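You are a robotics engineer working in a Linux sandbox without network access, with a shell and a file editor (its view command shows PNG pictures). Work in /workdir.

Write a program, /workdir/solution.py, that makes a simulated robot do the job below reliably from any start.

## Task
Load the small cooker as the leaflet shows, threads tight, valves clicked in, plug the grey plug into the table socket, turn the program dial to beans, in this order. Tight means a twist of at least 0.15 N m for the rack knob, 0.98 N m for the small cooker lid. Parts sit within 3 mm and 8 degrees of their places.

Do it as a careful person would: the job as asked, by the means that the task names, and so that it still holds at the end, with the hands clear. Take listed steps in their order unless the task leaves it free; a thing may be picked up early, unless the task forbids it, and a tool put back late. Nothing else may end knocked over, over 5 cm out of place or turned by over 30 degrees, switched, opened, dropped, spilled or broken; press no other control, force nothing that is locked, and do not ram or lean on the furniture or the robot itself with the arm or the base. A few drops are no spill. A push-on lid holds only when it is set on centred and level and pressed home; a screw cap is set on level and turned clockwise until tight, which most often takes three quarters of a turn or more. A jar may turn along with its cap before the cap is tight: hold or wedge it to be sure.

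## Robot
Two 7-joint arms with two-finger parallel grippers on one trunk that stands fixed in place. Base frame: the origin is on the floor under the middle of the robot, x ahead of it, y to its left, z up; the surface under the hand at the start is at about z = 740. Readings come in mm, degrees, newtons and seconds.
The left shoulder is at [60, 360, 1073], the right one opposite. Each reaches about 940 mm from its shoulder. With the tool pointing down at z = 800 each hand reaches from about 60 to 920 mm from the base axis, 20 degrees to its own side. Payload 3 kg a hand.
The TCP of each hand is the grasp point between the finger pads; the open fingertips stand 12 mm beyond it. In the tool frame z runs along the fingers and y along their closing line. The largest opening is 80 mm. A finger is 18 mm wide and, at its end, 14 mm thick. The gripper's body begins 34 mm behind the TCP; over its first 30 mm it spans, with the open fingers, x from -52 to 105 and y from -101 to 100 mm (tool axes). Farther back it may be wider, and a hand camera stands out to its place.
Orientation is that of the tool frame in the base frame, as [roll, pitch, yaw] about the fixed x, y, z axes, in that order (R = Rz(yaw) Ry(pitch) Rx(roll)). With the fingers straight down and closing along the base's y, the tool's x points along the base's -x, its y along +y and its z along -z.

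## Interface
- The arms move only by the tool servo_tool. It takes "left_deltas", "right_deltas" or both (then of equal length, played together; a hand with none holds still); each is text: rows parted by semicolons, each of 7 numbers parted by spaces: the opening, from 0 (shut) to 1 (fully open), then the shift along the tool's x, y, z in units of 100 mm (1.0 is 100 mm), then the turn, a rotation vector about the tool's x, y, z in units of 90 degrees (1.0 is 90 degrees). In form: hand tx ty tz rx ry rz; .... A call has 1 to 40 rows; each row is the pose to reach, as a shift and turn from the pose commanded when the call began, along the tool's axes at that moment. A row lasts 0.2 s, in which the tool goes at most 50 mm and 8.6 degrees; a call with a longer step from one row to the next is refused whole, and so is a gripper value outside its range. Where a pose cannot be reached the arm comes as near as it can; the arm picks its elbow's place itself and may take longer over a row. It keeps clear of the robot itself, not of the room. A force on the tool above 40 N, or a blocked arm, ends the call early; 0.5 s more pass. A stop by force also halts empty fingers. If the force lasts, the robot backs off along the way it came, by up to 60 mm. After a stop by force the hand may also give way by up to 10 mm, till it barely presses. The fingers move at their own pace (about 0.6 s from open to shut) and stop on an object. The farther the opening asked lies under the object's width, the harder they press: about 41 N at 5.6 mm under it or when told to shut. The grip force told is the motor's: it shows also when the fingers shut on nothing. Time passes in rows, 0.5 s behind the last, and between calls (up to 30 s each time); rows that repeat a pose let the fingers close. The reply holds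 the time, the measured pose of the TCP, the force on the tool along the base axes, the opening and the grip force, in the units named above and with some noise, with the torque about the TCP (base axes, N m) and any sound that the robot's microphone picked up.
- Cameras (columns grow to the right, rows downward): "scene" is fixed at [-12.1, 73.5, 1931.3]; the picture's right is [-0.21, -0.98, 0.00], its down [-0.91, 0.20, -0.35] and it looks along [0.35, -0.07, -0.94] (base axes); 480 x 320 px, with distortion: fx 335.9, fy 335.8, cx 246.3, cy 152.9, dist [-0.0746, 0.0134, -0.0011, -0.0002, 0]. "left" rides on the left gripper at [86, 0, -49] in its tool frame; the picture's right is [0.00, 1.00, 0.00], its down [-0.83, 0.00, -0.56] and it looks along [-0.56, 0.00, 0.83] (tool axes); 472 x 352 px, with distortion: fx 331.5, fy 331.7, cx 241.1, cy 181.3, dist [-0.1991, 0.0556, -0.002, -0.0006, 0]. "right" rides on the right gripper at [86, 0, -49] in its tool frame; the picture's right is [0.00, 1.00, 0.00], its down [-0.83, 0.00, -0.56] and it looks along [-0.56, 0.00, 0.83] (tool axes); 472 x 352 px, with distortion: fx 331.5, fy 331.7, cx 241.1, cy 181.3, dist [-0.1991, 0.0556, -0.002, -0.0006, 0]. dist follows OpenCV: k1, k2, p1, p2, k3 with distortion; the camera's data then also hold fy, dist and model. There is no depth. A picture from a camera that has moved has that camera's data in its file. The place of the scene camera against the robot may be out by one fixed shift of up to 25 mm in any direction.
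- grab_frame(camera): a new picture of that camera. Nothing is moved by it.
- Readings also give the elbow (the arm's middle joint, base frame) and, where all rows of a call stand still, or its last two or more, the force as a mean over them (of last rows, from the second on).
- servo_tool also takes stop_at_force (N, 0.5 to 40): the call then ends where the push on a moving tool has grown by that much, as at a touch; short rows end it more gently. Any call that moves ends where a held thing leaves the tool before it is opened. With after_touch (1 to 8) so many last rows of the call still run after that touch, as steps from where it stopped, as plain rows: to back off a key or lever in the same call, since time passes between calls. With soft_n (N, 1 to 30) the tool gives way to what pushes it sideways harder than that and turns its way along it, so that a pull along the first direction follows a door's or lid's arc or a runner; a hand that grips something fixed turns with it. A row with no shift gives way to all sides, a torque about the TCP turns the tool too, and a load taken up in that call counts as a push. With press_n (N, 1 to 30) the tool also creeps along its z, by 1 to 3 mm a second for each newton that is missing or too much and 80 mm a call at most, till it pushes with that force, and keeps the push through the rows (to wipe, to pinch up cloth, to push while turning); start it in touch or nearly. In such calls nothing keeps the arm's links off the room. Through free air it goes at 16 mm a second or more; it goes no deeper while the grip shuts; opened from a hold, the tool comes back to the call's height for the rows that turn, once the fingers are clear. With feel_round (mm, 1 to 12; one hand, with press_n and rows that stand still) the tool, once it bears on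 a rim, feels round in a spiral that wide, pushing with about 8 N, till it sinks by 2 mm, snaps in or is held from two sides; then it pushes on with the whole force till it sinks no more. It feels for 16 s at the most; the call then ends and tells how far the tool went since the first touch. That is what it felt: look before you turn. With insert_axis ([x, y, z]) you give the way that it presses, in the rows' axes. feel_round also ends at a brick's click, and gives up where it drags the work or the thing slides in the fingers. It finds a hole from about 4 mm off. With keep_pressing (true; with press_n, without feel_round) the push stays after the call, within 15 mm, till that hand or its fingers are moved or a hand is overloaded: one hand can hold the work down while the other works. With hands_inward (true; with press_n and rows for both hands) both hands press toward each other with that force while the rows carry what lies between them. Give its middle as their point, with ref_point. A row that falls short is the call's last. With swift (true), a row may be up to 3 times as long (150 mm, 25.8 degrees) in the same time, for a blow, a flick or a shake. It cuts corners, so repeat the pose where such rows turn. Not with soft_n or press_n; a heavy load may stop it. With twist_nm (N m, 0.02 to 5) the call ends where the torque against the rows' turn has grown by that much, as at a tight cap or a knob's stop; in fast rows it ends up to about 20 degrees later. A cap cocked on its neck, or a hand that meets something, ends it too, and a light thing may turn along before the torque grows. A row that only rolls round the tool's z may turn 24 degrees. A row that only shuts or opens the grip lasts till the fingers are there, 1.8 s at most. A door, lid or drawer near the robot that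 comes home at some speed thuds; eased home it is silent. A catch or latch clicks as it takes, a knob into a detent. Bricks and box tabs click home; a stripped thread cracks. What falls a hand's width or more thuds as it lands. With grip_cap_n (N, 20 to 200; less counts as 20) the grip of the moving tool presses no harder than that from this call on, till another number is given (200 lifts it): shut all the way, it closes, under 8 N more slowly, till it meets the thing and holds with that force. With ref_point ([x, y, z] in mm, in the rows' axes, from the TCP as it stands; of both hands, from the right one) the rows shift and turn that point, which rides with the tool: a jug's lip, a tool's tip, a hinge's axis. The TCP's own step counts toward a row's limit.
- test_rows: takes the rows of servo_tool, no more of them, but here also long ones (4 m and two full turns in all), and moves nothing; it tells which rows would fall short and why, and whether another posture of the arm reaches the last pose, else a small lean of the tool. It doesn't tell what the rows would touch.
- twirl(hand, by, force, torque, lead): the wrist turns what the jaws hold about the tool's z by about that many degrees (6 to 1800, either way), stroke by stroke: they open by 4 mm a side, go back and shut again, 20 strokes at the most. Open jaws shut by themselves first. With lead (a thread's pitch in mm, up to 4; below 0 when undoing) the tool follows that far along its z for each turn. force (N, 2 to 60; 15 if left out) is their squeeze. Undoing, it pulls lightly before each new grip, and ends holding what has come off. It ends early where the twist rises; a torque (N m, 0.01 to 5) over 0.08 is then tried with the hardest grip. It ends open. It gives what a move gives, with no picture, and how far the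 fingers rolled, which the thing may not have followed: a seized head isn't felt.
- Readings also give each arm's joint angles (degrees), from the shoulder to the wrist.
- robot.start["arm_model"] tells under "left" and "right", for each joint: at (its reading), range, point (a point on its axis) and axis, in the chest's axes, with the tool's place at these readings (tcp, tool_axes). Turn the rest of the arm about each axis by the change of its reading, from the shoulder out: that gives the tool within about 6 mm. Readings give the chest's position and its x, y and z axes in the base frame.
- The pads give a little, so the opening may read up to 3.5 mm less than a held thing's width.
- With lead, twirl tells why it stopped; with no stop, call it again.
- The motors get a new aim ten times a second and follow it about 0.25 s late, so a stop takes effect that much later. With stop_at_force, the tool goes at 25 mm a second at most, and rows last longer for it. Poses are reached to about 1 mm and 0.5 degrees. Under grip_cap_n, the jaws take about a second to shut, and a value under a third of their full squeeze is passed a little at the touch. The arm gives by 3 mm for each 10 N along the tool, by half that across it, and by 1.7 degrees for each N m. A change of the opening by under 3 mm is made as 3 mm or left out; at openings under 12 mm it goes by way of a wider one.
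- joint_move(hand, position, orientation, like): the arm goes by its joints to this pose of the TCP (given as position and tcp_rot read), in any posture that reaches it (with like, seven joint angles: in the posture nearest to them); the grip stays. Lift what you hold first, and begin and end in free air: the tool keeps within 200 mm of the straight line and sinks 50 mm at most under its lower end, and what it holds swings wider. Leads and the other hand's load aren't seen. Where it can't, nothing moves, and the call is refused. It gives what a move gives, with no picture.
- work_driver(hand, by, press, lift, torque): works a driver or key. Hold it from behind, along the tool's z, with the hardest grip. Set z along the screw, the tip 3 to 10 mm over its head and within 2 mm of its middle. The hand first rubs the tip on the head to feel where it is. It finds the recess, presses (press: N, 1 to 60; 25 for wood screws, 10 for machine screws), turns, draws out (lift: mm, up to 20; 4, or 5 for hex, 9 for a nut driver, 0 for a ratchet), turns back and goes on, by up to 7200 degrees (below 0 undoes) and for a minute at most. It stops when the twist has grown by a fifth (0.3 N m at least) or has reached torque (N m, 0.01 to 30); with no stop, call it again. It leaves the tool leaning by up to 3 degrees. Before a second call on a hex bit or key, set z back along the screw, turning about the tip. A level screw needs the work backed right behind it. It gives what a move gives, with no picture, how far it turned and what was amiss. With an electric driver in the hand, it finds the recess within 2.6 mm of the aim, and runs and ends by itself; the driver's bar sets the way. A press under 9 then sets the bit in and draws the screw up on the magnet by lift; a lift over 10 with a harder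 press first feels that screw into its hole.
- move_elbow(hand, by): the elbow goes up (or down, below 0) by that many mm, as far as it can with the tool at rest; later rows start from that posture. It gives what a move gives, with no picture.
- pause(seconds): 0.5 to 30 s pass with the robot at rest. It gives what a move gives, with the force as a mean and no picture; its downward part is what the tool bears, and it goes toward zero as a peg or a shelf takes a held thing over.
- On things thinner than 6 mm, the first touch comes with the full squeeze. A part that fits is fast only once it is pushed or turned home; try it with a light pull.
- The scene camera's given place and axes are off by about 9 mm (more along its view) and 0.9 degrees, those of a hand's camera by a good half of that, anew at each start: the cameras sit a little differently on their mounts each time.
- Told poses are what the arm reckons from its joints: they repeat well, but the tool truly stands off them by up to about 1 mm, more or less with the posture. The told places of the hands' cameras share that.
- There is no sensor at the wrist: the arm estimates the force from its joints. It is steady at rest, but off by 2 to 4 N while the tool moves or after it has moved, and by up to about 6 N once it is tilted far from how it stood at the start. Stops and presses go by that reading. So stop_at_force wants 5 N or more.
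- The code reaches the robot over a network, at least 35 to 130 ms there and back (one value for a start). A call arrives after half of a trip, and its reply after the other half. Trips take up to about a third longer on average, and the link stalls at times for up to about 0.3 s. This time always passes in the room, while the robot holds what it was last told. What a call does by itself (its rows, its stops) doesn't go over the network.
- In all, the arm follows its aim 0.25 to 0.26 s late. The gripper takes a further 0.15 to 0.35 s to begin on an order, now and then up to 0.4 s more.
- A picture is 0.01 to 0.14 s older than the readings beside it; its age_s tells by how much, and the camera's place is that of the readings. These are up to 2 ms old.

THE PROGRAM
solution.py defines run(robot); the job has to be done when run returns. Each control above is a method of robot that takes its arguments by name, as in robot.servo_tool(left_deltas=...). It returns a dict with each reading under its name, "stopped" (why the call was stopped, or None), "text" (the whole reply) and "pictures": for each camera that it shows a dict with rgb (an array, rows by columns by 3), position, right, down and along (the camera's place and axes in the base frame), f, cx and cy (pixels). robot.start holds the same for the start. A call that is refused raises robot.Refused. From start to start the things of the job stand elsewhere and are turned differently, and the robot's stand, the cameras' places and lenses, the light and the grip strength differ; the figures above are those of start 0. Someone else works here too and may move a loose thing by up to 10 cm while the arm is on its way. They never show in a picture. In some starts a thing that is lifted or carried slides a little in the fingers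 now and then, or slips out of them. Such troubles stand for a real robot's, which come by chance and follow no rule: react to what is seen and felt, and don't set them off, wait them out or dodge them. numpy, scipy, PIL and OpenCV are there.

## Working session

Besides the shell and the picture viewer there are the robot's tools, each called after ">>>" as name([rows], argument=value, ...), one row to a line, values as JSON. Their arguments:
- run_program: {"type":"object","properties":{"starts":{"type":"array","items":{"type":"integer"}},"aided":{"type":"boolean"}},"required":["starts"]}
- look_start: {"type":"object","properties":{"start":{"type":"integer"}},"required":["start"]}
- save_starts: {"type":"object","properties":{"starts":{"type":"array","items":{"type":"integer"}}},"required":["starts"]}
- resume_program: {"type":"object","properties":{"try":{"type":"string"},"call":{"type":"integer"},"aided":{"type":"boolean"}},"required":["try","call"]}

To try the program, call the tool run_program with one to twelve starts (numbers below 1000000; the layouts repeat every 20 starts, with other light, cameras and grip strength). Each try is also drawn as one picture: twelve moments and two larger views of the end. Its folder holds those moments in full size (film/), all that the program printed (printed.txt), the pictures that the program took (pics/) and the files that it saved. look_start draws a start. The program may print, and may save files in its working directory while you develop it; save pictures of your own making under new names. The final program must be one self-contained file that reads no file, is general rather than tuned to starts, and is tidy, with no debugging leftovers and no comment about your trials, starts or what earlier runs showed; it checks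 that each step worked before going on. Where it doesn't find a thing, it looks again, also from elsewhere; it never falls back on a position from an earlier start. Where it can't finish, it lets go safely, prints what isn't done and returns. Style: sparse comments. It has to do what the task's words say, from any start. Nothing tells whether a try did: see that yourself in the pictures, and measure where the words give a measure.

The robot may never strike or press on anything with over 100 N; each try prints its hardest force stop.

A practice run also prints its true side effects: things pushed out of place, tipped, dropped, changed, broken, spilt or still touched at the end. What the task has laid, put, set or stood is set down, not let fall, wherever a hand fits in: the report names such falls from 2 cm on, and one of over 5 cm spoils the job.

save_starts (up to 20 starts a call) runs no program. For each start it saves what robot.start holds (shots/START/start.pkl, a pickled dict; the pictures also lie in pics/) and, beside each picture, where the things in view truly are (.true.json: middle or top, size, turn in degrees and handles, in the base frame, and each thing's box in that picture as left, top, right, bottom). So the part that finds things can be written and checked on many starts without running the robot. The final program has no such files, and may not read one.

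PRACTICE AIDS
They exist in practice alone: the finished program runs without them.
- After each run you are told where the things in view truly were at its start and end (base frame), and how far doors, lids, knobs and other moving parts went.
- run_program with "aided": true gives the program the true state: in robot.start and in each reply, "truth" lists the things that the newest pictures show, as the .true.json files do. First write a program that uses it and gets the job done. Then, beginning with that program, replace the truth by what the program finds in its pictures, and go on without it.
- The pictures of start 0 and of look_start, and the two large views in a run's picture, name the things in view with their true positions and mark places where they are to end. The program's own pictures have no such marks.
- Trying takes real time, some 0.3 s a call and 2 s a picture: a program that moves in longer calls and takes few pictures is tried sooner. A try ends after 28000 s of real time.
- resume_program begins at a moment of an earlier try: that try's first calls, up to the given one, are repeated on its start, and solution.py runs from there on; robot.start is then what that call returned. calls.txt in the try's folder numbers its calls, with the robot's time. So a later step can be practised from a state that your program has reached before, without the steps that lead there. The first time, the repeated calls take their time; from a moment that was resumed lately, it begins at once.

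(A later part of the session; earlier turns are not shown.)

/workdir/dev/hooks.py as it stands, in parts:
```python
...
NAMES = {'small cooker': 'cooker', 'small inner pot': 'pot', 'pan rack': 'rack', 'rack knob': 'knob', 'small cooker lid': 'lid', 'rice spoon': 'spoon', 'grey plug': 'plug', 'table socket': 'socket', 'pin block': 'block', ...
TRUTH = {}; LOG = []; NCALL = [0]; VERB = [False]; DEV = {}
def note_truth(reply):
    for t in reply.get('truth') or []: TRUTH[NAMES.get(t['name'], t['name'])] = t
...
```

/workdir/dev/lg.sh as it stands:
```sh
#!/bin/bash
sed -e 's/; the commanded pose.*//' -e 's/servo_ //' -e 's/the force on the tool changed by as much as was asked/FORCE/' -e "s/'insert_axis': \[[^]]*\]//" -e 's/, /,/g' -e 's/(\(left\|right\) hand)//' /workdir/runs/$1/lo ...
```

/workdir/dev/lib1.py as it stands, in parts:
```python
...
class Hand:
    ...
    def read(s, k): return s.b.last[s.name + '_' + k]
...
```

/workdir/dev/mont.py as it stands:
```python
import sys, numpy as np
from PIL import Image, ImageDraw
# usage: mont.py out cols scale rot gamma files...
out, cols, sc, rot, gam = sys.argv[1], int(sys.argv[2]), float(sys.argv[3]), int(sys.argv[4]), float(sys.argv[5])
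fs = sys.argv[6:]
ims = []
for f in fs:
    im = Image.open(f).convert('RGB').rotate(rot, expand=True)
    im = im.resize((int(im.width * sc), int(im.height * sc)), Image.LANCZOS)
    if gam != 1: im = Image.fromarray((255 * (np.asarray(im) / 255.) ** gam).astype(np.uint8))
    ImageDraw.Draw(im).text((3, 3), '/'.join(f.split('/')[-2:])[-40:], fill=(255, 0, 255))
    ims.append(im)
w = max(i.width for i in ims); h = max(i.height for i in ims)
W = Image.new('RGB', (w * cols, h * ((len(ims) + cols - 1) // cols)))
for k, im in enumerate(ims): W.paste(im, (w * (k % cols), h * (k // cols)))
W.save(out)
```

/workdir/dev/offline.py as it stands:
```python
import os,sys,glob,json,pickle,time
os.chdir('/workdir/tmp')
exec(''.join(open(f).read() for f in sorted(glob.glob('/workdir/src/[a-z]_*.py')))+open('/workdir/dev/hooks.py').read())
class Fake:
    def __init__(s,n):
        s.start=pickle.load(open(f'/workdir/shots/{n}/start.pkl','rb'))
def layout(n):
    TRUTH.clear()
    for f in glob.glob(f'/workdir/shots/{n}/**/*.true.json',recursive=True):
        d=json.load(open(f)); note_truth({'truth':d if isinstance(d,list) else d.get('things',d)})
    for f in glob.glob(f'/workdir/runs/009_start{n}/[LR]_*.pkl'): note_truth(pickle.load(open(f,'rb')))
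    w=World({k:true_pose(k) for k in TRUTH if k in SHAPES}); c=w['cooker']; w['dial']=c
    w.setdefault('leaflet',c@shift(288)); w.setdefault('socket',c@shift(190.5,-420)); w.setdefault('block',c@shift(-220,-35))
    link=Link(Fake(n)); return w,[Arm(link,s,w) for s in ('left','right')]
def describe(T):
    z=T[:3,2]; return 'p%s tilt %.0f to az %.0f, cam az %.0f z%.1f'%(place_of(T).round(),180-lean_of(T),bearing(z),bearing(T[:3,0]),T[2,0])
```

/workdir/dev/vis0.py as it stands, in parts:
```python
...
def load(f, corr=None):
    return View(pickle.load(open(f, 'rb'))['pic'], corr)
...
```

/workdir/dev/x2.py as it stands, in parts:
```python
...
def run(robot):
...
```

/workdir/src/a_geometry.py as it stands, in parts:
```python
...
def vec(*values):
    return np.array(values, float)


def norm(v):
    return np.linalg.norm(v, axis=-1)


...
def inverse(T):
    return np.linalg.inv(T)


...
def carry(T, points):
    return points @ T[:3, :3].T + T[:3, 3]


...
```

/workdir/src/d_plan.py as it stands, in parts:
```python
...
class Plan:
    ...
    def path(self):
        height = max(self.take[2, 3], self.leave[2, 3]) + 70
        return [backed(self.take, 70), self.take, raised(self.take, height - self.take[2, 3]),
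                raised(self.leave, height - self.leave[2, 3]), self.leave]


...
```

```bash
cd /workdir && dev/lg.sh 011_start0 200 | awk '/STEP float/,/STEP drip/' | grep -v "^#" | head -30; ls runs/011_start0/*float*png | tr '\n' ' '; python dev/mont.py tmp/m.png 3 1.0 180 1.0 $(ls runs/011_start0/*float*png | head -9)
```

```text
STEP float valve
PLAN float valve right 40.0 [427.1 236.8 755.6] [ 420.  -270.   755.6] 20
    TRUTH 188_float_look float valve [430.0,234.0,747.0] -134.0 91 [740.0,754.0] 
    TRUTH 193_float_held float valve [415.0,249.0,803.0] -137.0 91 [796.0,811.0] 
   expected foot [423.7 257.  804. ] true foot [423.8 257.2 803. ]
    TRUTH 195_float_held float valve [419.0,-273.0,798.0] -140.0 90 [791.0,805.0] 
   expected foot [ 431.4 -273.7  798.3] true foot [ 428.2 -265.3  798. ]
    TRUTH 200_float_look float valve [419.0,-277.0,747.0] -93.0 91 [738.0,756.0] 
PLAN float valve right 5.2 [ 418.9 -278.   755.6] [ 419.  -274.   755.6] 20
    TRUTH 202_float_look float valve [419.0,-277.0,747.0] -93.0 91 [738.0,756.0] 
TAKE FAILED
PLAN float valve right 5.2 [ 418.9 -278.   755.6] [ 419.  -274.   755.6] 20
    TRUTH 209_float_look float valve [419.0,-279.0,747.0] -92.0 91 [737.0,757.0] 
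TAKE FAILED
PLAN float valve right 5.2 [ 419.  -280.   755.6] [ 419.  -274.   755.6] 20
    TRUTH 216_float_look float valve [419.0,-278.0,747.0] -93.0 91 [737.0,757.0] 
TAKE FAILED
PLAN float valve right 5.2 [ 418.9 -279.   755.6] [ 419.  -274.   755.6] 20
    TRUTH 223_float_look float valve [419.0,-273.0,747.0] 98.0 91 [739.0,755.0] 
TAKE FAILED
PLAN float valve right 16.3 [ 417.6 -263.1  756.3] [554.9  64.8 993.3] 35
    TRUTH 225_float_look float valve [419.0,-273.0,747.0] 98.0 91 [739.0,755.0] 
    TRUTH 230_float_held float valve [417.0,-282.0,808.0] -86.0 91 [799.0,817.0] 
   expected foot [ 413.  -289.9  809. ] true foot [ 416.2 -270.   808. ]
    TRUTH 232_float_held float valve [546.0,73.0,1020.0] -16.0 92 [1011.0,1029.0] 
   expected foot [ 546.2   67.1 1012.1] true foot [ 534.5   76.3 1020. ]
float click False
    TRUTH 238_float_look float valve [553.0,73.0,989.0] -14.0 91 [980.0,999.0] 
CONFIRM float valve [-4.5  8.7 17.7]
float click False
runs/011_start0/188_float_look.png runs/011_start0/193_float_held.png runs/011_start0/195_float_held.png runs/011_start0/200_float_look.png runs/011_start0/202_float_look.png runs/011_start0/209_float_look.png runs/011_start0/216_float_look.png runs/011_start0/223_float_look.png runs/011_start0/225_float_look.png runs/011_start0/230_float_held.png runs/011_start0/232_float_held.png runs/011_start0/238_float_look.png runs/011_start0/244_float_look.png 
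```

View /workdir/tmp/m.png

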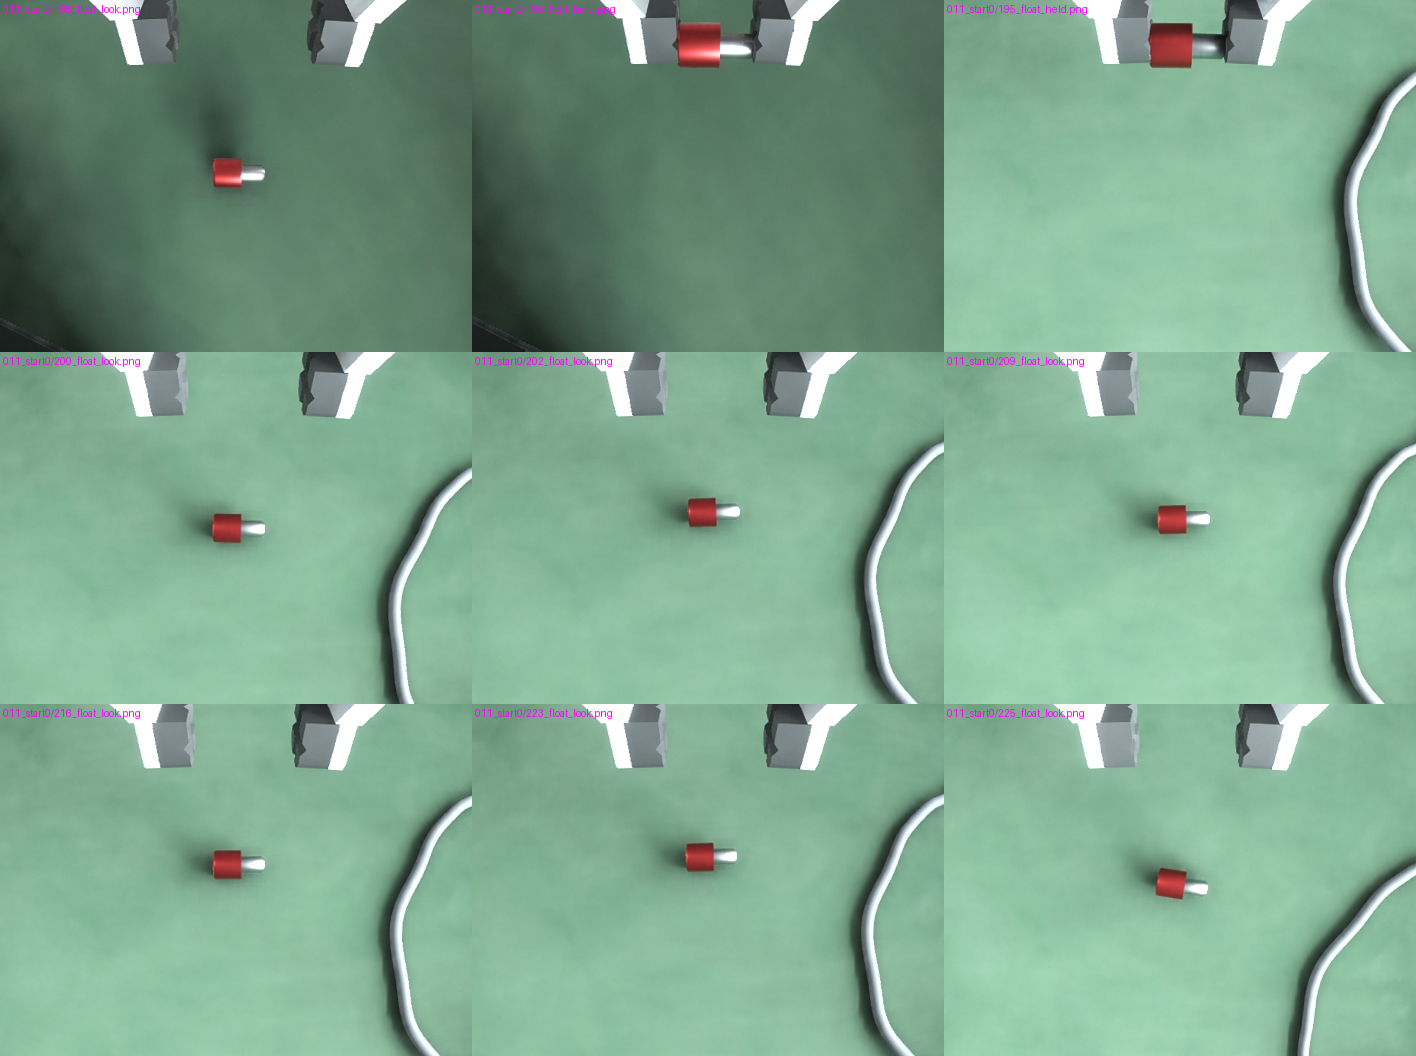

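```bash
cd /workdir
cat dev/vis0.py dev/fit0.py dev/t6.py dev/mont.py dev/crop.py
```

```text
import numpy as np, cv2, pickle, glob
from scipy.spatial.transform import Rotation as Rot
from scipy.optimize import least_squares
class View:
    def __init__(s, pic, corr=None):
        s.rgb = pic['rgb']; s.p0 = np.array(pic['position'], float)
        s.R0 = Rot.from_matrix(np.array([pic['right'], pic['down'], pic['along']], float).T).as_matrix()
        s.K = np.array([[pic['f'], 0, pic['cx']], [0, pic.get('fy', pic['f']), pic['cy']], [0, 0, 1.]])
        s.dist = np.array(pic['dist'], float); s.set(np.zeros(6) if corr is None else corr)
    def set(s, c):
        s.p = s.p0 + s.R0 @ c[:3]; s.R = s.R0 @ Rot.from_rotvec(c[3:6], degrees=True).as_matrix()
    def proj(s, P):
        c = (np.asarray(P, float) - s.p) @ s.R
        x, y = c[..., 0] / c[..., 2], c[..., 1] / c[..., 2]
        k1, k2, p1, p2, k3 = s.dist; r = x * x + y * y; f = 1 + r * (k1 + r * (k2 + r * k3))
        return np.stack([s.K[0, 0] * (x * f + 2 * p1 * x * y + p2 * (r + 2 * x * x)) + s.K[0, 2], s.K[1, 1] * (y * f + p1 * (r + 2 * y * y) + 2 * p2 * x * y) + s.K[1, 2]], -1)
    def norm(s, uv):
        uv = np.asarray(uv, float)
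        n = cv2.undistortPointsIter(uv.reshape(-1, 1, 2), s.K, s.dist, None, None, (3, 30, 1e-8)).reshape(uv.shape)
        return np.concatenate([n, np.ones(uv.shape[:-1] + (1,))], -1)
    def ray(s, uv):
        d = s.norm(uv) @ s.R.T
        return d / np.linalg.norm(d, axis=-1, keepdims=True)
    def at_z(s, uv, z):
        d = s.ray(uv); return s.p + d * ((z - s.p[2]) / d[..., 2])[..., None]
def load(f, corr=None):
    return View(pickle.load(open(f, 'rb'))['pic'], corr)
def tri(vs, uvs):
    A = np.zeros((3, 3)); b = np.zeros(3)
    for v, uv in zip(vs, uvs):
        d = v.ray(uv); M = np.eye(3) - np.outer(d, d); A += M; b += M @ v.p
    P = np.linalg.solve(A, b)
    return P, [np.linalg.norm(v.proj(P) - uv) for v, uv in zip(vs, uvs)]
exec(open('/workdir/dev/vis0.py').read())
np.set_printoptions(precision=2,suppress=True,linewidth=160)
def circle(c, r, n=60, a0=0, a1=360):
    a = np.radians(np.linspace(a0, a1, n, endpoint=False))
    return np.array(c, float) + r * np.stack([np.cos(a), np.sin(a), 0 * a], 1), np.stack([-np.sin(a), np.cos(a), 0 * a], 1)
def seg(a, b, n=10):
    a = np.array(a, float); b = np.array(b, float); t = (np.arange(n) + .5)[:, None] / n
    return a + t * (b - a), np.tile((b - a) / np.linalg.norm(b - a), (n, 1))
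def cat(*L): return np.vstack([l[0] for l in L]), np.vstack([l[1] for l in L])
def sample(img, uv):
    return cv2.remap(img, uv[..., 0].astype(np.float32), uv[..., 1].astype(np.float32), cv2.INTER_CUBIC, borderMode=cv2.BORDER_REPLICATE)
def search(v, P, T, reach):
    if not hasattr(v, 'img'): v.img = cv2.GaussianBlur(np.sqrt(v.rgb.astype(np.float32) / 255) * 255, (0, 0), .6)
    uv = v.proj(P); t = v.proj(P + T * .1) - uv; t /= np.linalg.norm(t, axis=1)[:, None] + 1e-9; n = t[:, ::-1] * [1, -1]
    s = np.arange(-reach - 1, reach + 1.01, .5)
    prof = sum(sample(v.img, uv[:, None] + s[None, :, None] * n[:, None] + k * t[:, None]) for k in (-1, 0, 1)) / 3
    g = np.linalg.norm(prof[:, 2:] - prof[:, :-2], axis=2); s = s[1:-1]
    pk = (g[:, 1:-1] >= g[:, 2:]) & (g[:, 1:-1] > g[:, :-2])
    sc = np.where(pk, np.sqrt(g[:, 1:-1]) * np.exp(-.5 * (s[1:-1] / reach) ** 2), 0)
    k = sc.argmax(1) + 1; i = np.arange(len(P)); a, b, c = g[i, k - 1], g[i, k], g[i, k + 1]
    d = s[k] + .25 * (a - c) / np.minimum(a - 2 * b + c, -1e-6)
    ok = (sc.max(1) > 0) & (b > 3) & (uv[:, 0] > 4) & (uv[:, 0] < 467) & (uv[:, 1] > 4) & (uv[:, 1] < 347) & (((P - v.p) @ v.R[:, 2]) > 30)
    ok &= ~((uv[:, 1] > 275) & (abs(abs(uv[:, 0] - 241) - 155) < 75))
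    return uv + d[:, None] * n, n, ok * np.minimum(1, b / 10)
def fit(par, free, obs, reaches=(8, 5, 3, 2, 1.5)):
    """par: dict name->array; obs: list of (view, calib name, fn(par, view)->(P,T))"""
    par = {k: np.atleast_1d(np.array(v, float)) for k, v in par.items()}
    def put(x):
        i = 0
        for k in free: par[k] = x[i:i + len(par[k])]; i += len(par[k])
        for v, c, f in obs: v.set(par[c])
    x = np.concatenate([par[k] for k in free]); x0 = x.copy()
    for reach in reaches:
        put(x); S = [search(v, *f(par, v), reach) for v, c, f in obs]
        def res(x):
            put(x)
            return np.concatenate([w * np.sum((v.proj(f(par, v)[0]) - t) * n, 1) for (v, c, f), (t, n, w) in zip(obs, S)] + [(x - x0) * .01])
        r = least_squares(res, x, loss='cauchy', f_scale=max(.3, reach / 4), max_nfev=12); x = r.x
    e = res(x); w = np.concatenate([s[2] for s in S]); e = e[:len(w)][w > 0]
    sd = np.sqrt(np.diag(np.linalg.inv(r.jac.T @ r.jac))) * .4; i = 0
    print('n', len(e), 'med', np.median(abs(e)))
    for k in free: print('  ', k, par[k], '+-', sd[i:i + len(par[k])]); i += len(par[k])
    return par
def draw(par, obs, out, sc=2, cols=3, crop=None, gam=.7):
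    ims = {}
    for v, c, f in obs:
        v.set(par[c])
        if id(v) not in ims: ims[id(v)] = [cv2.resize((255*(v.rgb[..., ::-1]/255.)**gam).astype(np.uint8), None, fx=sc, fy=sc, interpolation=cv2.INTER_CUBIC), []]
        for u in v.proj(f(par, v)[0]):
            if abs(u).max() < 2000: cv2.circle(ims[id(v)][0], tuple(np.round((u + .5) * sc - .5).astype(int).tolist()), 1, (255, 0, 255), -1); ims[id(v)][1].append((u + .5) * sc)
    L = []
    for im, us in ims.values():
        if crop:
            us = np.array(us); c = (us.min(0) + us.max(0)) / 2; im = cv2.getRectSubPix(im, crop, tuple(np.round(c).tolist()))
        L.append(im[::-1, ::-1])
    while len(L) % cols: L.append(L[0] * 0)
    cv2.imwrite(out, np.vstack([np.hstack(L[i:i + cols]) for i in range(0, len(L), cols)]))
def Rz(a): return Rot.from_euler('z', a, degrees=True).as_matrix()
def rect(c, yaw, a, b, n=8):
    R = Rz(yaw); q = [np.array(c) + R @ [sx * a / 2, sy * b / 2, 0] for sx, sy in [(1, 1), (-1, 1), (-1, -1), (1, -1)]]
    return cat(*[seg(q[i], q[(i + 1) % 4], n) for i in range(4)])
def sides(v, a, b, r, n=6):
    a = np.array(a, float); b = np.array(b, float); ax = (b - a) / np.linalg.norm(b - a)
    e = v.p - a; e -= ax * (e @ ax); D = np.linalg.norm(e); e /= D; s = np.cross(ax, e); k = min(r / D, 1)
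    return cat(*[seg(a + o, b + o, n) for o in [r * (k * e + g * np.sqrt(1 - k * k) * s) for g in (1, -1)]])
def near(v, c, r, n=20, half=70):
    a = np.degrees(np.arctan2(v.p[1] - c[1], v.p[0] - c[0])); return circle(c, r, n, a - half, a + half)
exec(open('dev/fit0.py').read())
import sys
def pol(r,az,z,t=0): return Rz(az)@np.array([r,t,z])
for s in sys.argv[1:]:
    d=f'runs/009_start{s}/'; T=pickle.load(open(d+'T.pkl','rb')); C=T['small cooker']*[1,1,0]+[2,2,0]
    V={n:load(d+n+'.pkl') for n in 'L_ck1 L_ck2 L_ck3 R_ck1 R_ck2 R_ck3 L_dial L_over R_over L_pot R_leaf L_small1 L_small2 R_lid R_sock R_plug'.split()}
    obs=[]
    def add(names,f):
        for n in names.split(): obs.append((V[n],n[0],f))
    par=dict(L=np.zeros(6),R=np.zeros(6),c=C[:2],ck=[113.7,97.2,925],sp=[136,120,870,12,57],dr=[135,-62,873,30,45],hd=[137,65,920,50],pan=[120,50,784,890],fl=[93,800],blk=[-220,-35])
    c=lambda p:np.array([*p['c'],0])
    add('L_ck1 L_ck2 L_ck3 R_ck1 R_ck2 R_ck3',lambda p,v:cat(*[circle(c(p)+[0,0,p['ck'][2]],r) for r in p['ck'][:2]]))
    add('L_ck1 L_ck2 R_ck1 R_ck2 L_over R_over L_small1',lambda p,v:cat(rect(c(p)+[*p['blk'],756],0,36,36),circle(c(p)+[*p['blk'],756],4.3,12)))
    import io,contextlib
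    with contextlib.redirect_stdout(io.StringIO()):
        par=fit(par,['L','R'],obs,(12,8,6,4))
        par=fit(par,['L','R','blk'],obs,(3,2))
    add('L_ck2 L_dial L_over R_ck3 L_small2',lambda p,v:rect(c(p)+pol(*p['sp'][:3]),p['sp'][1],*p['sp'][3:]))
    add('R_ck2',lambda p,v:rect(c(p)+pol(*p['dr'][:3]),p['dr'][1],*p['dr'][3:]))
    def outer(p,v):
        r,a,z,w,l=p['dr']; f=lambda rr,t:c(p)+pol(rr,a,z,t)
        return cat(seg(f(r+w/2,-l/2),f(r+w/2,l/2)),seg(f(r+w/2,-l/2),f(r+w/2-8,-l/2),3),seg(f(r+w/2,l/2),f(r+w/2-8,l/2),3))
    add('L_ck1 L_ck3 R_ck1 R_over',outer)
    def panel(p,v):
        x,y,z0,z1=p['pan']; f=lambda a,b:c(p)+[-x,a,b]
        return cat(seg(f(y,z0),f(-y,z0)),seg(f(y,z1),f(-y,z1)),seg(f(y,z0),f(y,z1)),seg(f(-y,z0),f(-y,z1)))
    add('L_dial L_small1',panel)
    print('start',s)
    par=fit(par,['L','R','blk','ck','sp','dr','pan'],obs,(4,3,2,1.5))
    draw(par,[o for o in obs if o[0] in [V[n] for n in 'L_ck2 R_ck2 L_dial R_ck3'.split()]],f'tmp/f{s}.png',2,2)
import sys, numpy as np
from PIL import Image, ImageDraw
# usage: mont.py out cols scale rot gamma files...
out, cols, sc, rot, gam = sys.argv[1], int(sys.argv[2]), float(sys.argv[3]), int(sys.argv[4]), float(sys.argv[5])
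fs = sys.argv[6:]
ims = []
for f in fs:
    im = Image.open(f).convert('RGB').rotate(rot, expand=True)
    im = im.resize((int(im.width * sc), int(im.height * sc)), Image.LANCZOS)
    if gam != 1: im = Image.fromarray((255 * (np.asarray(im) / 255.) ** gam).astype(np.uint8))
    ImageDraw.Draw(im).text((3, 3), '/'.join(f.split('/')[-2:])[-40:], fill=(255, 0, 255))
    ims.append(im)
w = max(i.width for i in ims); h = max(i.height for i in ims)
W = Image.new('RGB', (w * cols, h * ((len(ims) + cols - 1) // cols)))
for k, im in enumerate(ims): W.paste(im, (w * (k % cols), h * (k // cols)))
W.save(out)
import sys, cv2, numpy as np
# crop.py out gamma file,cx,cy,half ... ; coordinates in the 180-rotated picture (1x); grid labelled in those coordinates
out=sys.argv[1]; gam=float(sys.argv[2]); L=[]
for a in sys.argv[3:]:
    f,cx,cy,h=a.split(','); cx,cy,h=int(cx),int(cy),int(h); im=cv2.imread(f)[::-1,::-1]
    S=600; sc=S/(2*h)
    M=np.array([[sc,0,-(cx-h)*sc],[0,sc,-(cy-h)*sc]]); c=cv2.warpAffine(im,M,(S,S),flags=cv2.INTER_CUBIC); c=(255*(c/255.)**gam).astype(np.uint8)
    st=10 if h<=60 else 20
    for x in range((cx-h)//st*st+st,cx+h,st):
        X=int((x-cx+h)*sc); cv2.putText(c,str(x),(X-12,12),0,.38,(0,255,255),1)
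        for y in range((cy-h)//st*st+st,cy+h,st): cv2.circle(c,(X,int((y-cy+h)*sc)),1,(0,255,255),-1)
    for y in range((cy-h)//st*st+st,cy+h,st): cv2.putText(c,str(y),(0,int((y-cy+h)*sc)+4),0,.38,(0,255,255),1)
    L.append(c)
while len(L)%3: L.append(L[0]*0)
cv2.imwrite(out,np.vstack([np.hstack(L[i:i+3]) for i in range(0,len(L),3)]))
```

```bash
cd /workdir && python dev/mont.py tmp/m.png 4 0.85 180 1.0 $(ls runs/011_start2/*_held.png | grep -v "bean\|rice " | head -16) 2>&1 | tail -1; ls runs/011_start2/*held.png | wc -l; python - <<'E'
import glob,subprocess
fs=sorted(glob.glob('/workdir/runs/011_start2/*_held.png'))[1::2]+sorted(glob.glob('/workdir/runs/011_start7/*spoon_held.png'))[1:]
subprocess.run(['python','/workdir/dev/mont.py','/workdir/tmp/m.png','4','1.0','180','0.8']+fs)
E
```

```text
FileNotFoundError: [Errno 2] No such file or directory: 'runs/011_start2/153_drip'
22
```

View /workdir/tmp/m.png

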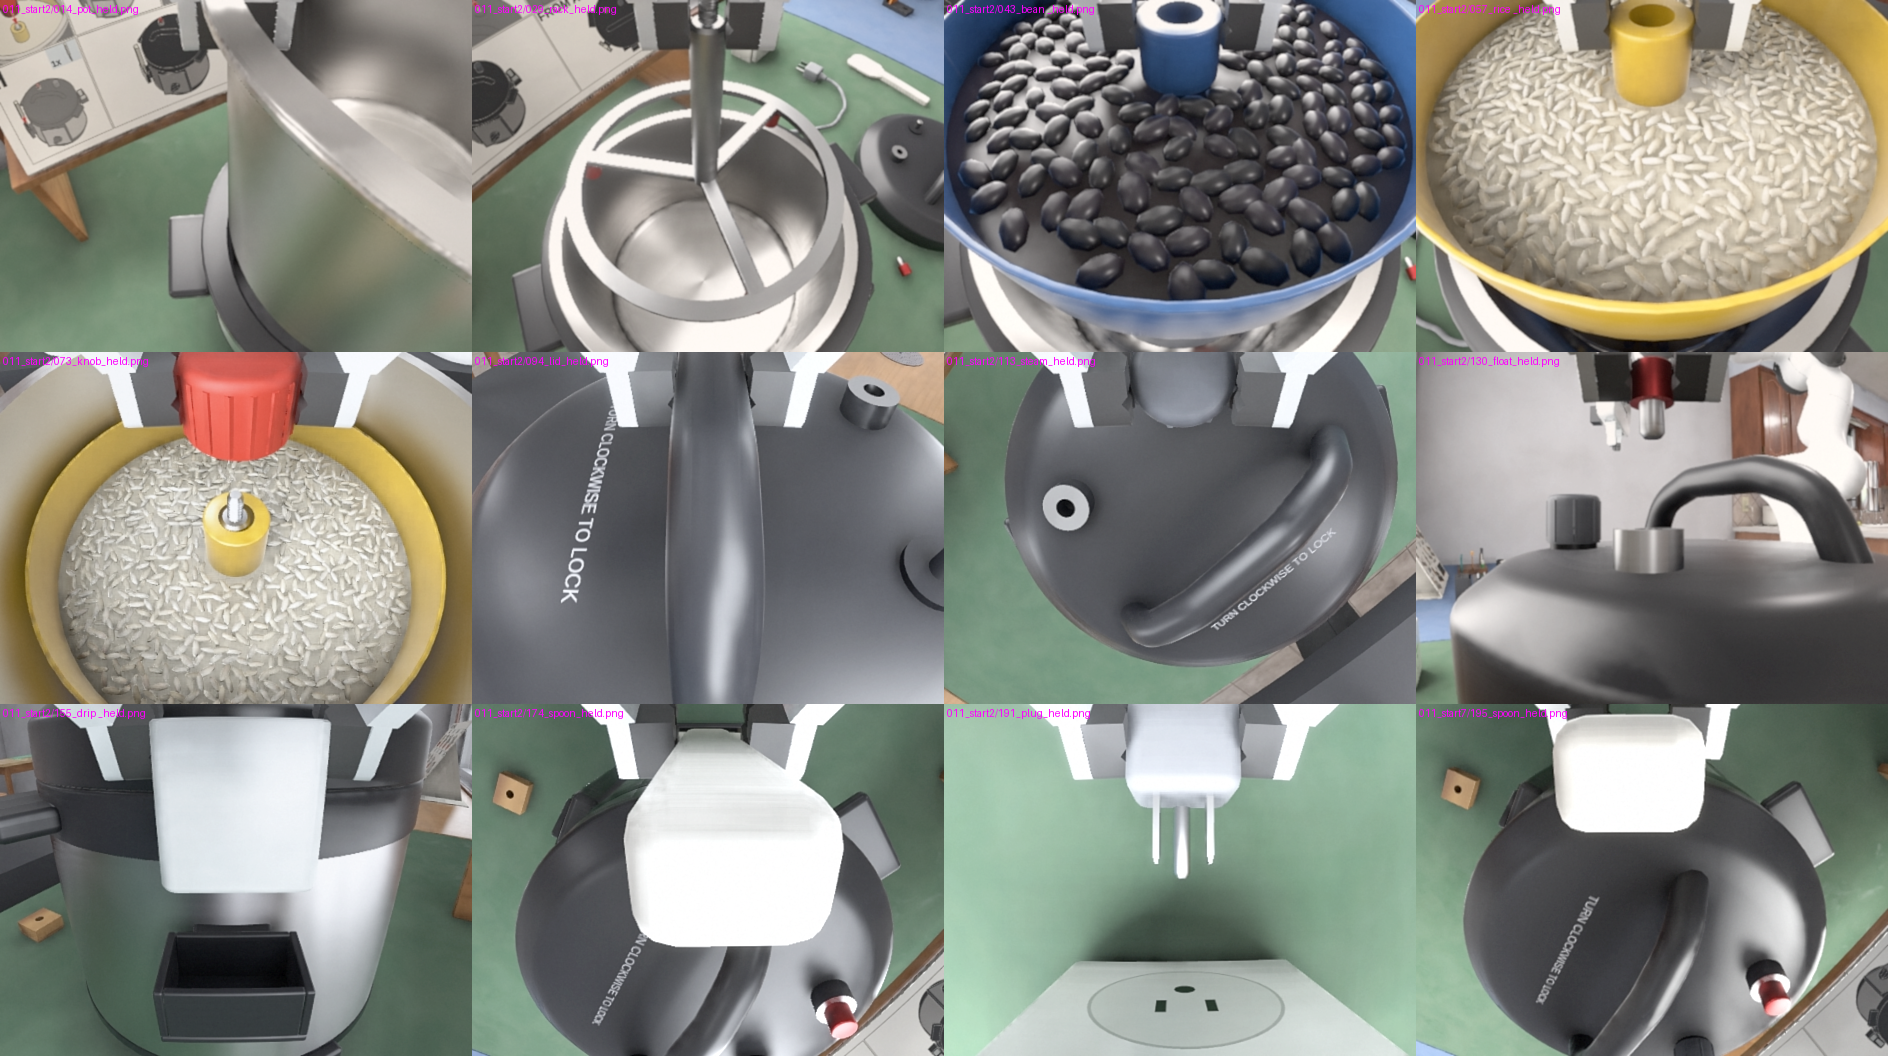

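```bash
cd /workdir && cat > dev/t11.py <<'E'
exec(open('/workdir/dev/offline.py').read())
key={'pot':'pot','rack':'rack','bean ':'bean pan','rice ':'rice pan','knob':'knob','lid':'lid','steam':'steam valve','float':'float valve','drip ':'drip cup','spoon':'spoon','plug':'plug'}
for d in sorted(glob.glob('/workdir/runs/%s_start*'%sys.argv[1])):
    prev=None; out=[]
    for f in sorted(glob.glob(d+'/*_held.pkl')):
        o=pickle.load(open(f,'rb')); name=key[os.path.basename(f)[4:-9]]; TRUTH.clear(); note_truth(o)
        if name not in TRUTH: continue
        t=TRUTH[name]; c=carry(inverse(o['pose']),vec(*t['centre']))
        if prev and prev[0]==name and int(os.path.basename(f)[:3])-prev[3]<5 and norm(c-prev[1])>1.6: out.append('%s d%s tilt %s->%s gap %s->%s'%(name,c-prev[1],prev[2],t['tilt'],prev[4],o['gap']))
        prev=(name,c,t['tilt'],int(os.path.basename(f)[:3]),o['gap'])
    print(os.path.basename(d),out)
E
python dev/t11.py 011; grep -c . runs/011_start*/printed.txt | tr '\n' ' '; cat runs/011_start7/calls.txt | sed -n 190,196p | cut -c1-250
```

```text
011_start0 []
011_start1 []
011_start2 []
011_start3 ['float valve d[ 1.5  1.  -1. ] tilt 91->1 gap 12.5->12.5']
011_start4 ['rice pan d[ 1.4  0.9 -0.1] tilt 0->1 gap 25.2->25.2']
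011_start5 ['float valve d[ 1.7 -0.1  0.5] tilt 91->1 gap 12.5->12.5']
011_start6 []
011_start7 ['spoon d[-1.1 -0.4  6.2] tilt 90->4 gap 17.1->17.1']
runs/011_start0/printed.txt:1 runs/011_start1/printed.txt:4 runs/011_start2/printed.txt:0 runs/011_start3/printed.txt:1 runs/011_start4/printed.txt:1 runs/011_start5/printed.txt:0 runs/011_start6/printed.txt:1 runs/011_start7/printed.txt:1 190 507.3 s servo_tool
191 508.9 s servo_tool
192 511.1 s servo_tool
193 511.1 s grab_frame
194 518.8 s servo_tool
195 518.9 s grab_frame
196 519.9 s servo_tool
```

```bash
cd /workdir && cat > dev/t12.py <<'E'
exec(open('/workdir/dev/offline.py').read())
for d in sorted(glob.glob('/workdir/runs/009_start*')+glob.glob('/workdir/runs/01[01]_start*')):
    n=int(d.split('start')[1]); layout(n%20); T0={k:vec(*t['centre']) for k,t in TRUTH.items()}
    TRUTH.clear()
    for f in glob.glob(f'/workdir/shots/{n%20}/**/*.true.json',recursive=True):
        dd=json.load(open(f)); note_truth({'truth':dd if isinstance(dd,list) else dd.get('things',dd)})
    T0={k:vec(*t['centre']) for k,t in TRUTH.items()}; seen=set(); out=[]
    for f in sorted(glob.glob(d+'/*_*.pkl'),key=os.path.getmtime):
        o=pickle.load(open(f,'rb'))
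        for t in o.get('truth') or []:
            k=NAMES.get(t['name'],t['name'])
            if k in T0 and k not in seen and norm(vec(*t['centre'])-T0[k])>4:
                seen.add(k)
                if abs(t['centre'][2]-T0[k][2])<3: out.append((k,os.path.basename(f),vec(*t['centre'])-T0[k]))
    print(os.path.basename(d),out)
E
python dev/t12.py
```

```text
009_start1 []
009_start12 []
009_start14 []
009_start16 []
009_start19 []
009_start2 []
009_start3 []
009_start5 []
010_start15 []
010_start16 [('drip cup', '036_dial_open.pkl', array([-10.,  -3.,   0.]))]
010_start19 []
010_start2 [('dial', '034_lid_tw.pkl', array([-1.,  4.,  0.]))]
010_start5 []
011_start0 []
011_start1 [('plug', '154_spoon_look.pkl', array([38., 85.,  0.])), ('dial', '154_spoon_look.pkl', array([47., 98.,  0.])), ('small cooker cord', '159_spoon_held.pkl', array([41., 86.,  0.])), ('cooker', '161_fail.pkl', array([47., 92.,  0.])), ('block', '166_plug_look.pkl', array([  3., -12.,   0.]))]
011_start2 []
011_start3 []
011_start4 []
011_start5 [('spoon', '173_spoon_look.pkl', array([ 57., -57.,   0.]))]
011_start6 []
011_start7 [('knob', '071_knob_look.pkl', array([ 41., -65.,   0.]))]
```

```bash
cd /workdir
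ls runs/009_start5/*.png | xargs -n1 basename | tr '\n' ' '; python dev/mont.py tmp/m.png 4 1.0 180 1.0 runs/009_start5/{L_over,R_over,L_ck1,L_ck2,L_ck3,R_ck1,R_ck2,R_ck3,L_dial,R_sock,R_plug,R_lid}.png; cat dev/e7.py | head -40
```

```text
L_bean.png L_ck1.png L_ck2.png L_ck3.png L_dial.png L_over.png L_pot.png L_rice.png L_small1.png L_small2.png R_ck1.png R_ck2.png R_ck3.png R_leaf.png R_lid.png R_lid2.png R_over.png R_plug.png R_sock.png R_spoon.png film.png def both(b, L, R, tl, tr):
    rows = {}; n = 1
    for H, (p, Rm) in ((L, tl), (R, tr)):
        d = H.R.T @ (p - H.p); w = Rot.from_matrix(H.R.T @ Rm).as_rotvec(degrees=True)
        rows[H.name] = d, w; n = max(n, np.ceil(np.linalg.norm(d) / 110), np.ceil(np.linalg.norm(w) / 18))
    fs = [(1 - np.cos(np.pi * (i + 1) / (n + 1))) / 2 * .5 + .5 * (i + 1) / (n + 1) for i in range(int(n) + 1)] + [1, 1]
    b.call('servo_tool', swift=True, **{h + '_deltas': ';'.join(' '.join('%.5f' % v for v in [1, *(d * f / 100), *(w * f / 90)]) for f in fs) for h, (d, w) in rows.items()})
    for H, (p, Rm) in ((L, tl), (R, tr)):
        if np.linalg.norm(H.p - p) > 3 or b.last['stopped']: H.state('short %s' % p)
def vp(t, d, yaw, pitch):
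    R = down(yaw, pitch); return np.array(t, float) - R @ A(-.5627, 0, .8266) * d - R @ CAM_P, R
def run(robot):
    b = Bot(robot); L = Hand(b, 'left'); R = Hand(b, 'right'); T = {}
    def upd():
        for t in b.last.get('truth') or []: T[t['name']] = np.array(t['centre'])
    upd()
    C = T['small cooker'] * [1, 1, 0] + [2, 2, 0]
    def step(nl, tl, nr, tr):
        both(b, L, R, tl, tr)
        if nl: L.snap('L_' + nl); upd()
        if nr: R.snap('R_' + nr); upd()
    step('over', vp([540, 280, 740], 600, 0, -30), 'over', vp([540, -320, 740], 600, 0, -30))
    step('ck1', vp(C + [-50, 0, 925], 300, 0, -34), 'spoon', vp(T['rice spoon'], 380, 0, -25))
    step('ck2', vp(C + [-20, 30, 925], 280, -70, -10), 'plug', vp(T['grey plug'] + [20, 0, 0], 260, 0, -5))
    step('ck3', vp(C + [-40, 0, 925], 280, 35, -5), 'sock', vp(T['table socket'] + [-30, 0, -10], 200, 0, 22))
    step('dial', vp(C + [-120, 0, 850], 230, 0, 15), None, vp(T['table socket'] + [-30, 0, -10], 350, 0, 0))
    step('small1', vp(C + [-190, 0, 740], 410, 0, -34), 'lid', vp(T['small cooker lid'] + [30, 0, 0], 330, 0, -20))
    step('small2', vp(C + [-150, 270, 740], 410, 0, -34), 'lid2', vp(T['small cooker lid'] + [0, 0, 0], 300, 50, -20))
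    step('pot', vp(T['small inner pot'] + [0, 0, 70], 260, 0, -10), 'ck1', vp(C + [-50, 0, 925], 300, 0, -34))
    step('bean', vp(T['bean pan'], 300, 0, -10), 'ck2', vp(C + [20, -40, 925], 280, 100, -10))
    step('rice', vp(T['rice pan'] + [30, 0, 0], 330, 0, -20), 'ck3', vp(C + [-40, 0, 925], 280, -30, -5))
    step(None, vp(T['rice pan'] + [130, 0, 0], 380, 0, -20), 'leaf', vp(T['leaflet'], 380, 0, 21))
    pickle.dump(T, open('T.pkl', 'wb'))
```

View /workdir/tmp/m.png

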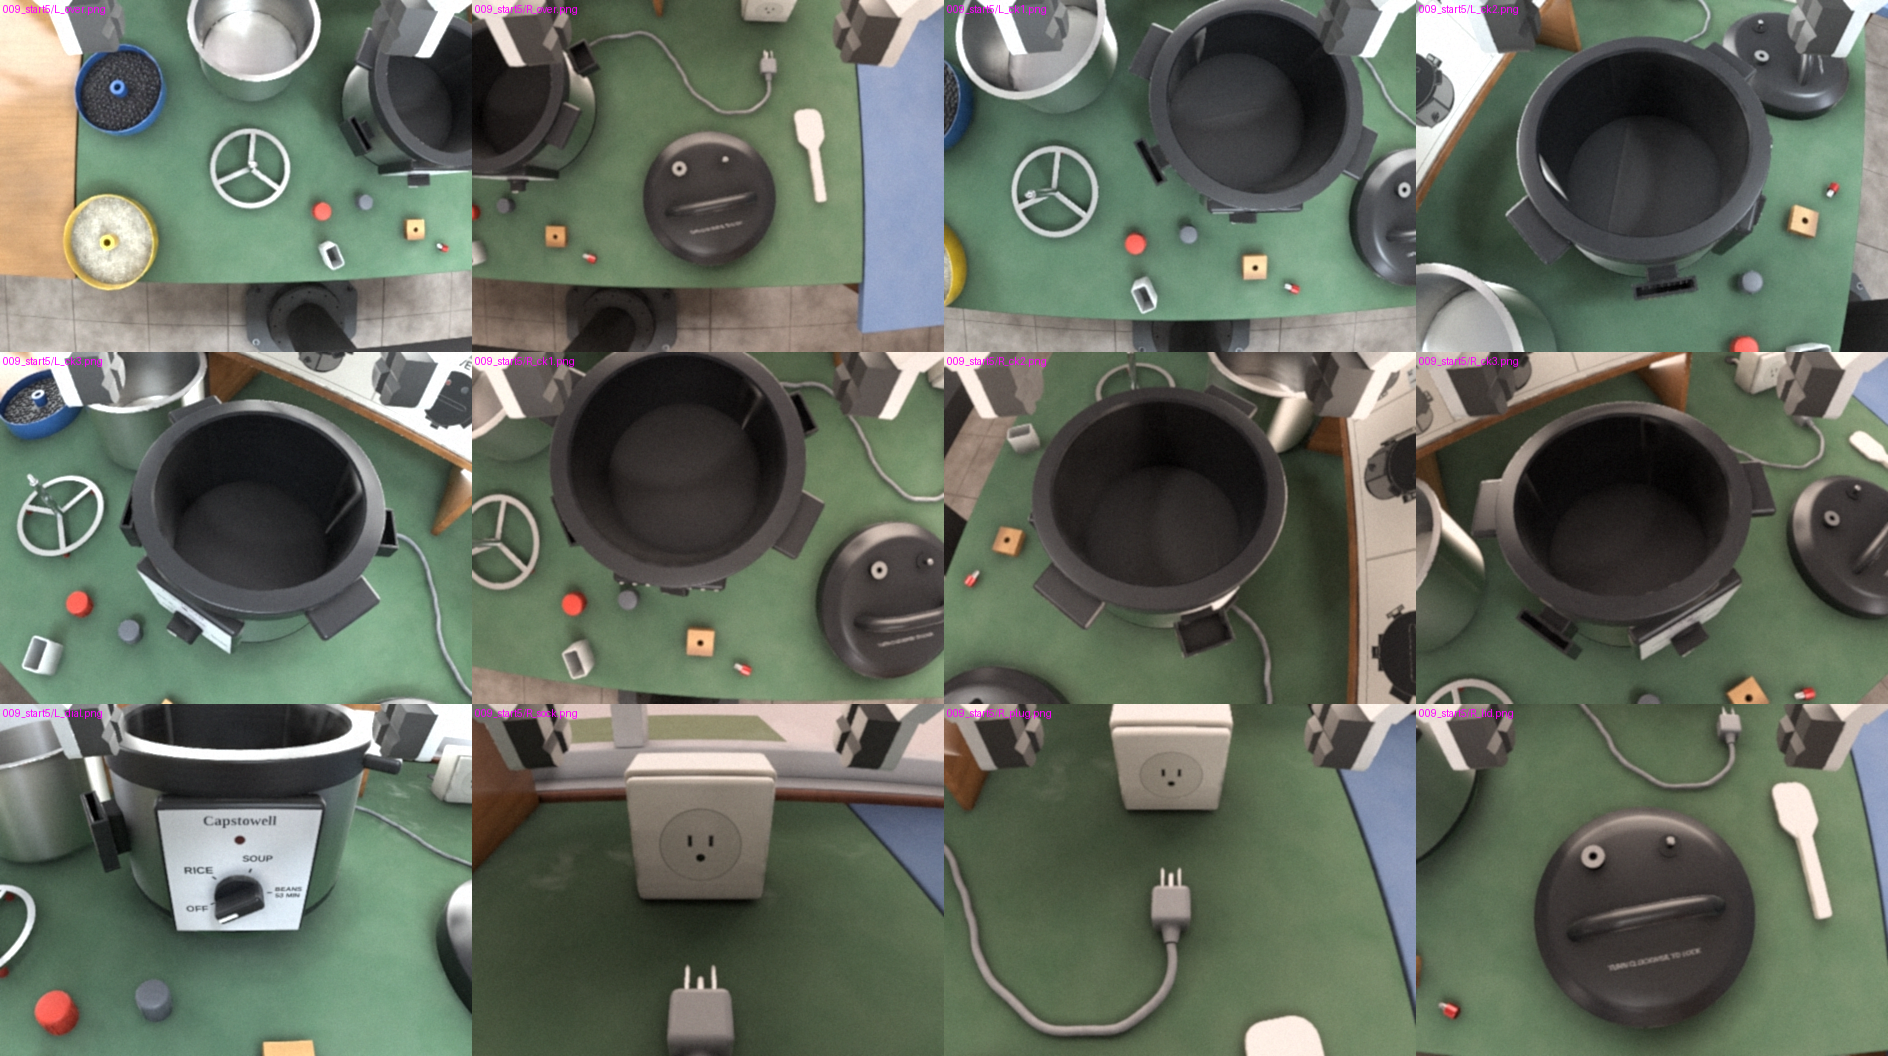

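```bash
cd /workdir && python - <<'E'
import glob,subprocess
g=lambda p:sorted(glob.glob('/workdir/runs/'+p))
fs=[g('011_start2/*knob_look.png')[0],g('011_start4/*knob_look.png')[0],g('011_start2/*steam_look.png')[0],g('011_start3/*steam_look.png')[0],g('011_start2/*drip _look.png')[0],g('011_start3/*drip _look.png')[0],g('011_start2/*plug_look.png')[0],g('011_start2/*spoon_look.png')[0],g('011_start2/*lid_look.png')[0],g('011_start2/*lid_look.png')[1],g('011_start2/*dial_look.png')[0],g('011_start2/*drip _look.png')[1]]
subprocess.run(['python','/workdir/dev/mont.py','/workdir/tmp/m.png','4','1.0','180','0.8']+fs)
E
```

```text
(no output)
```

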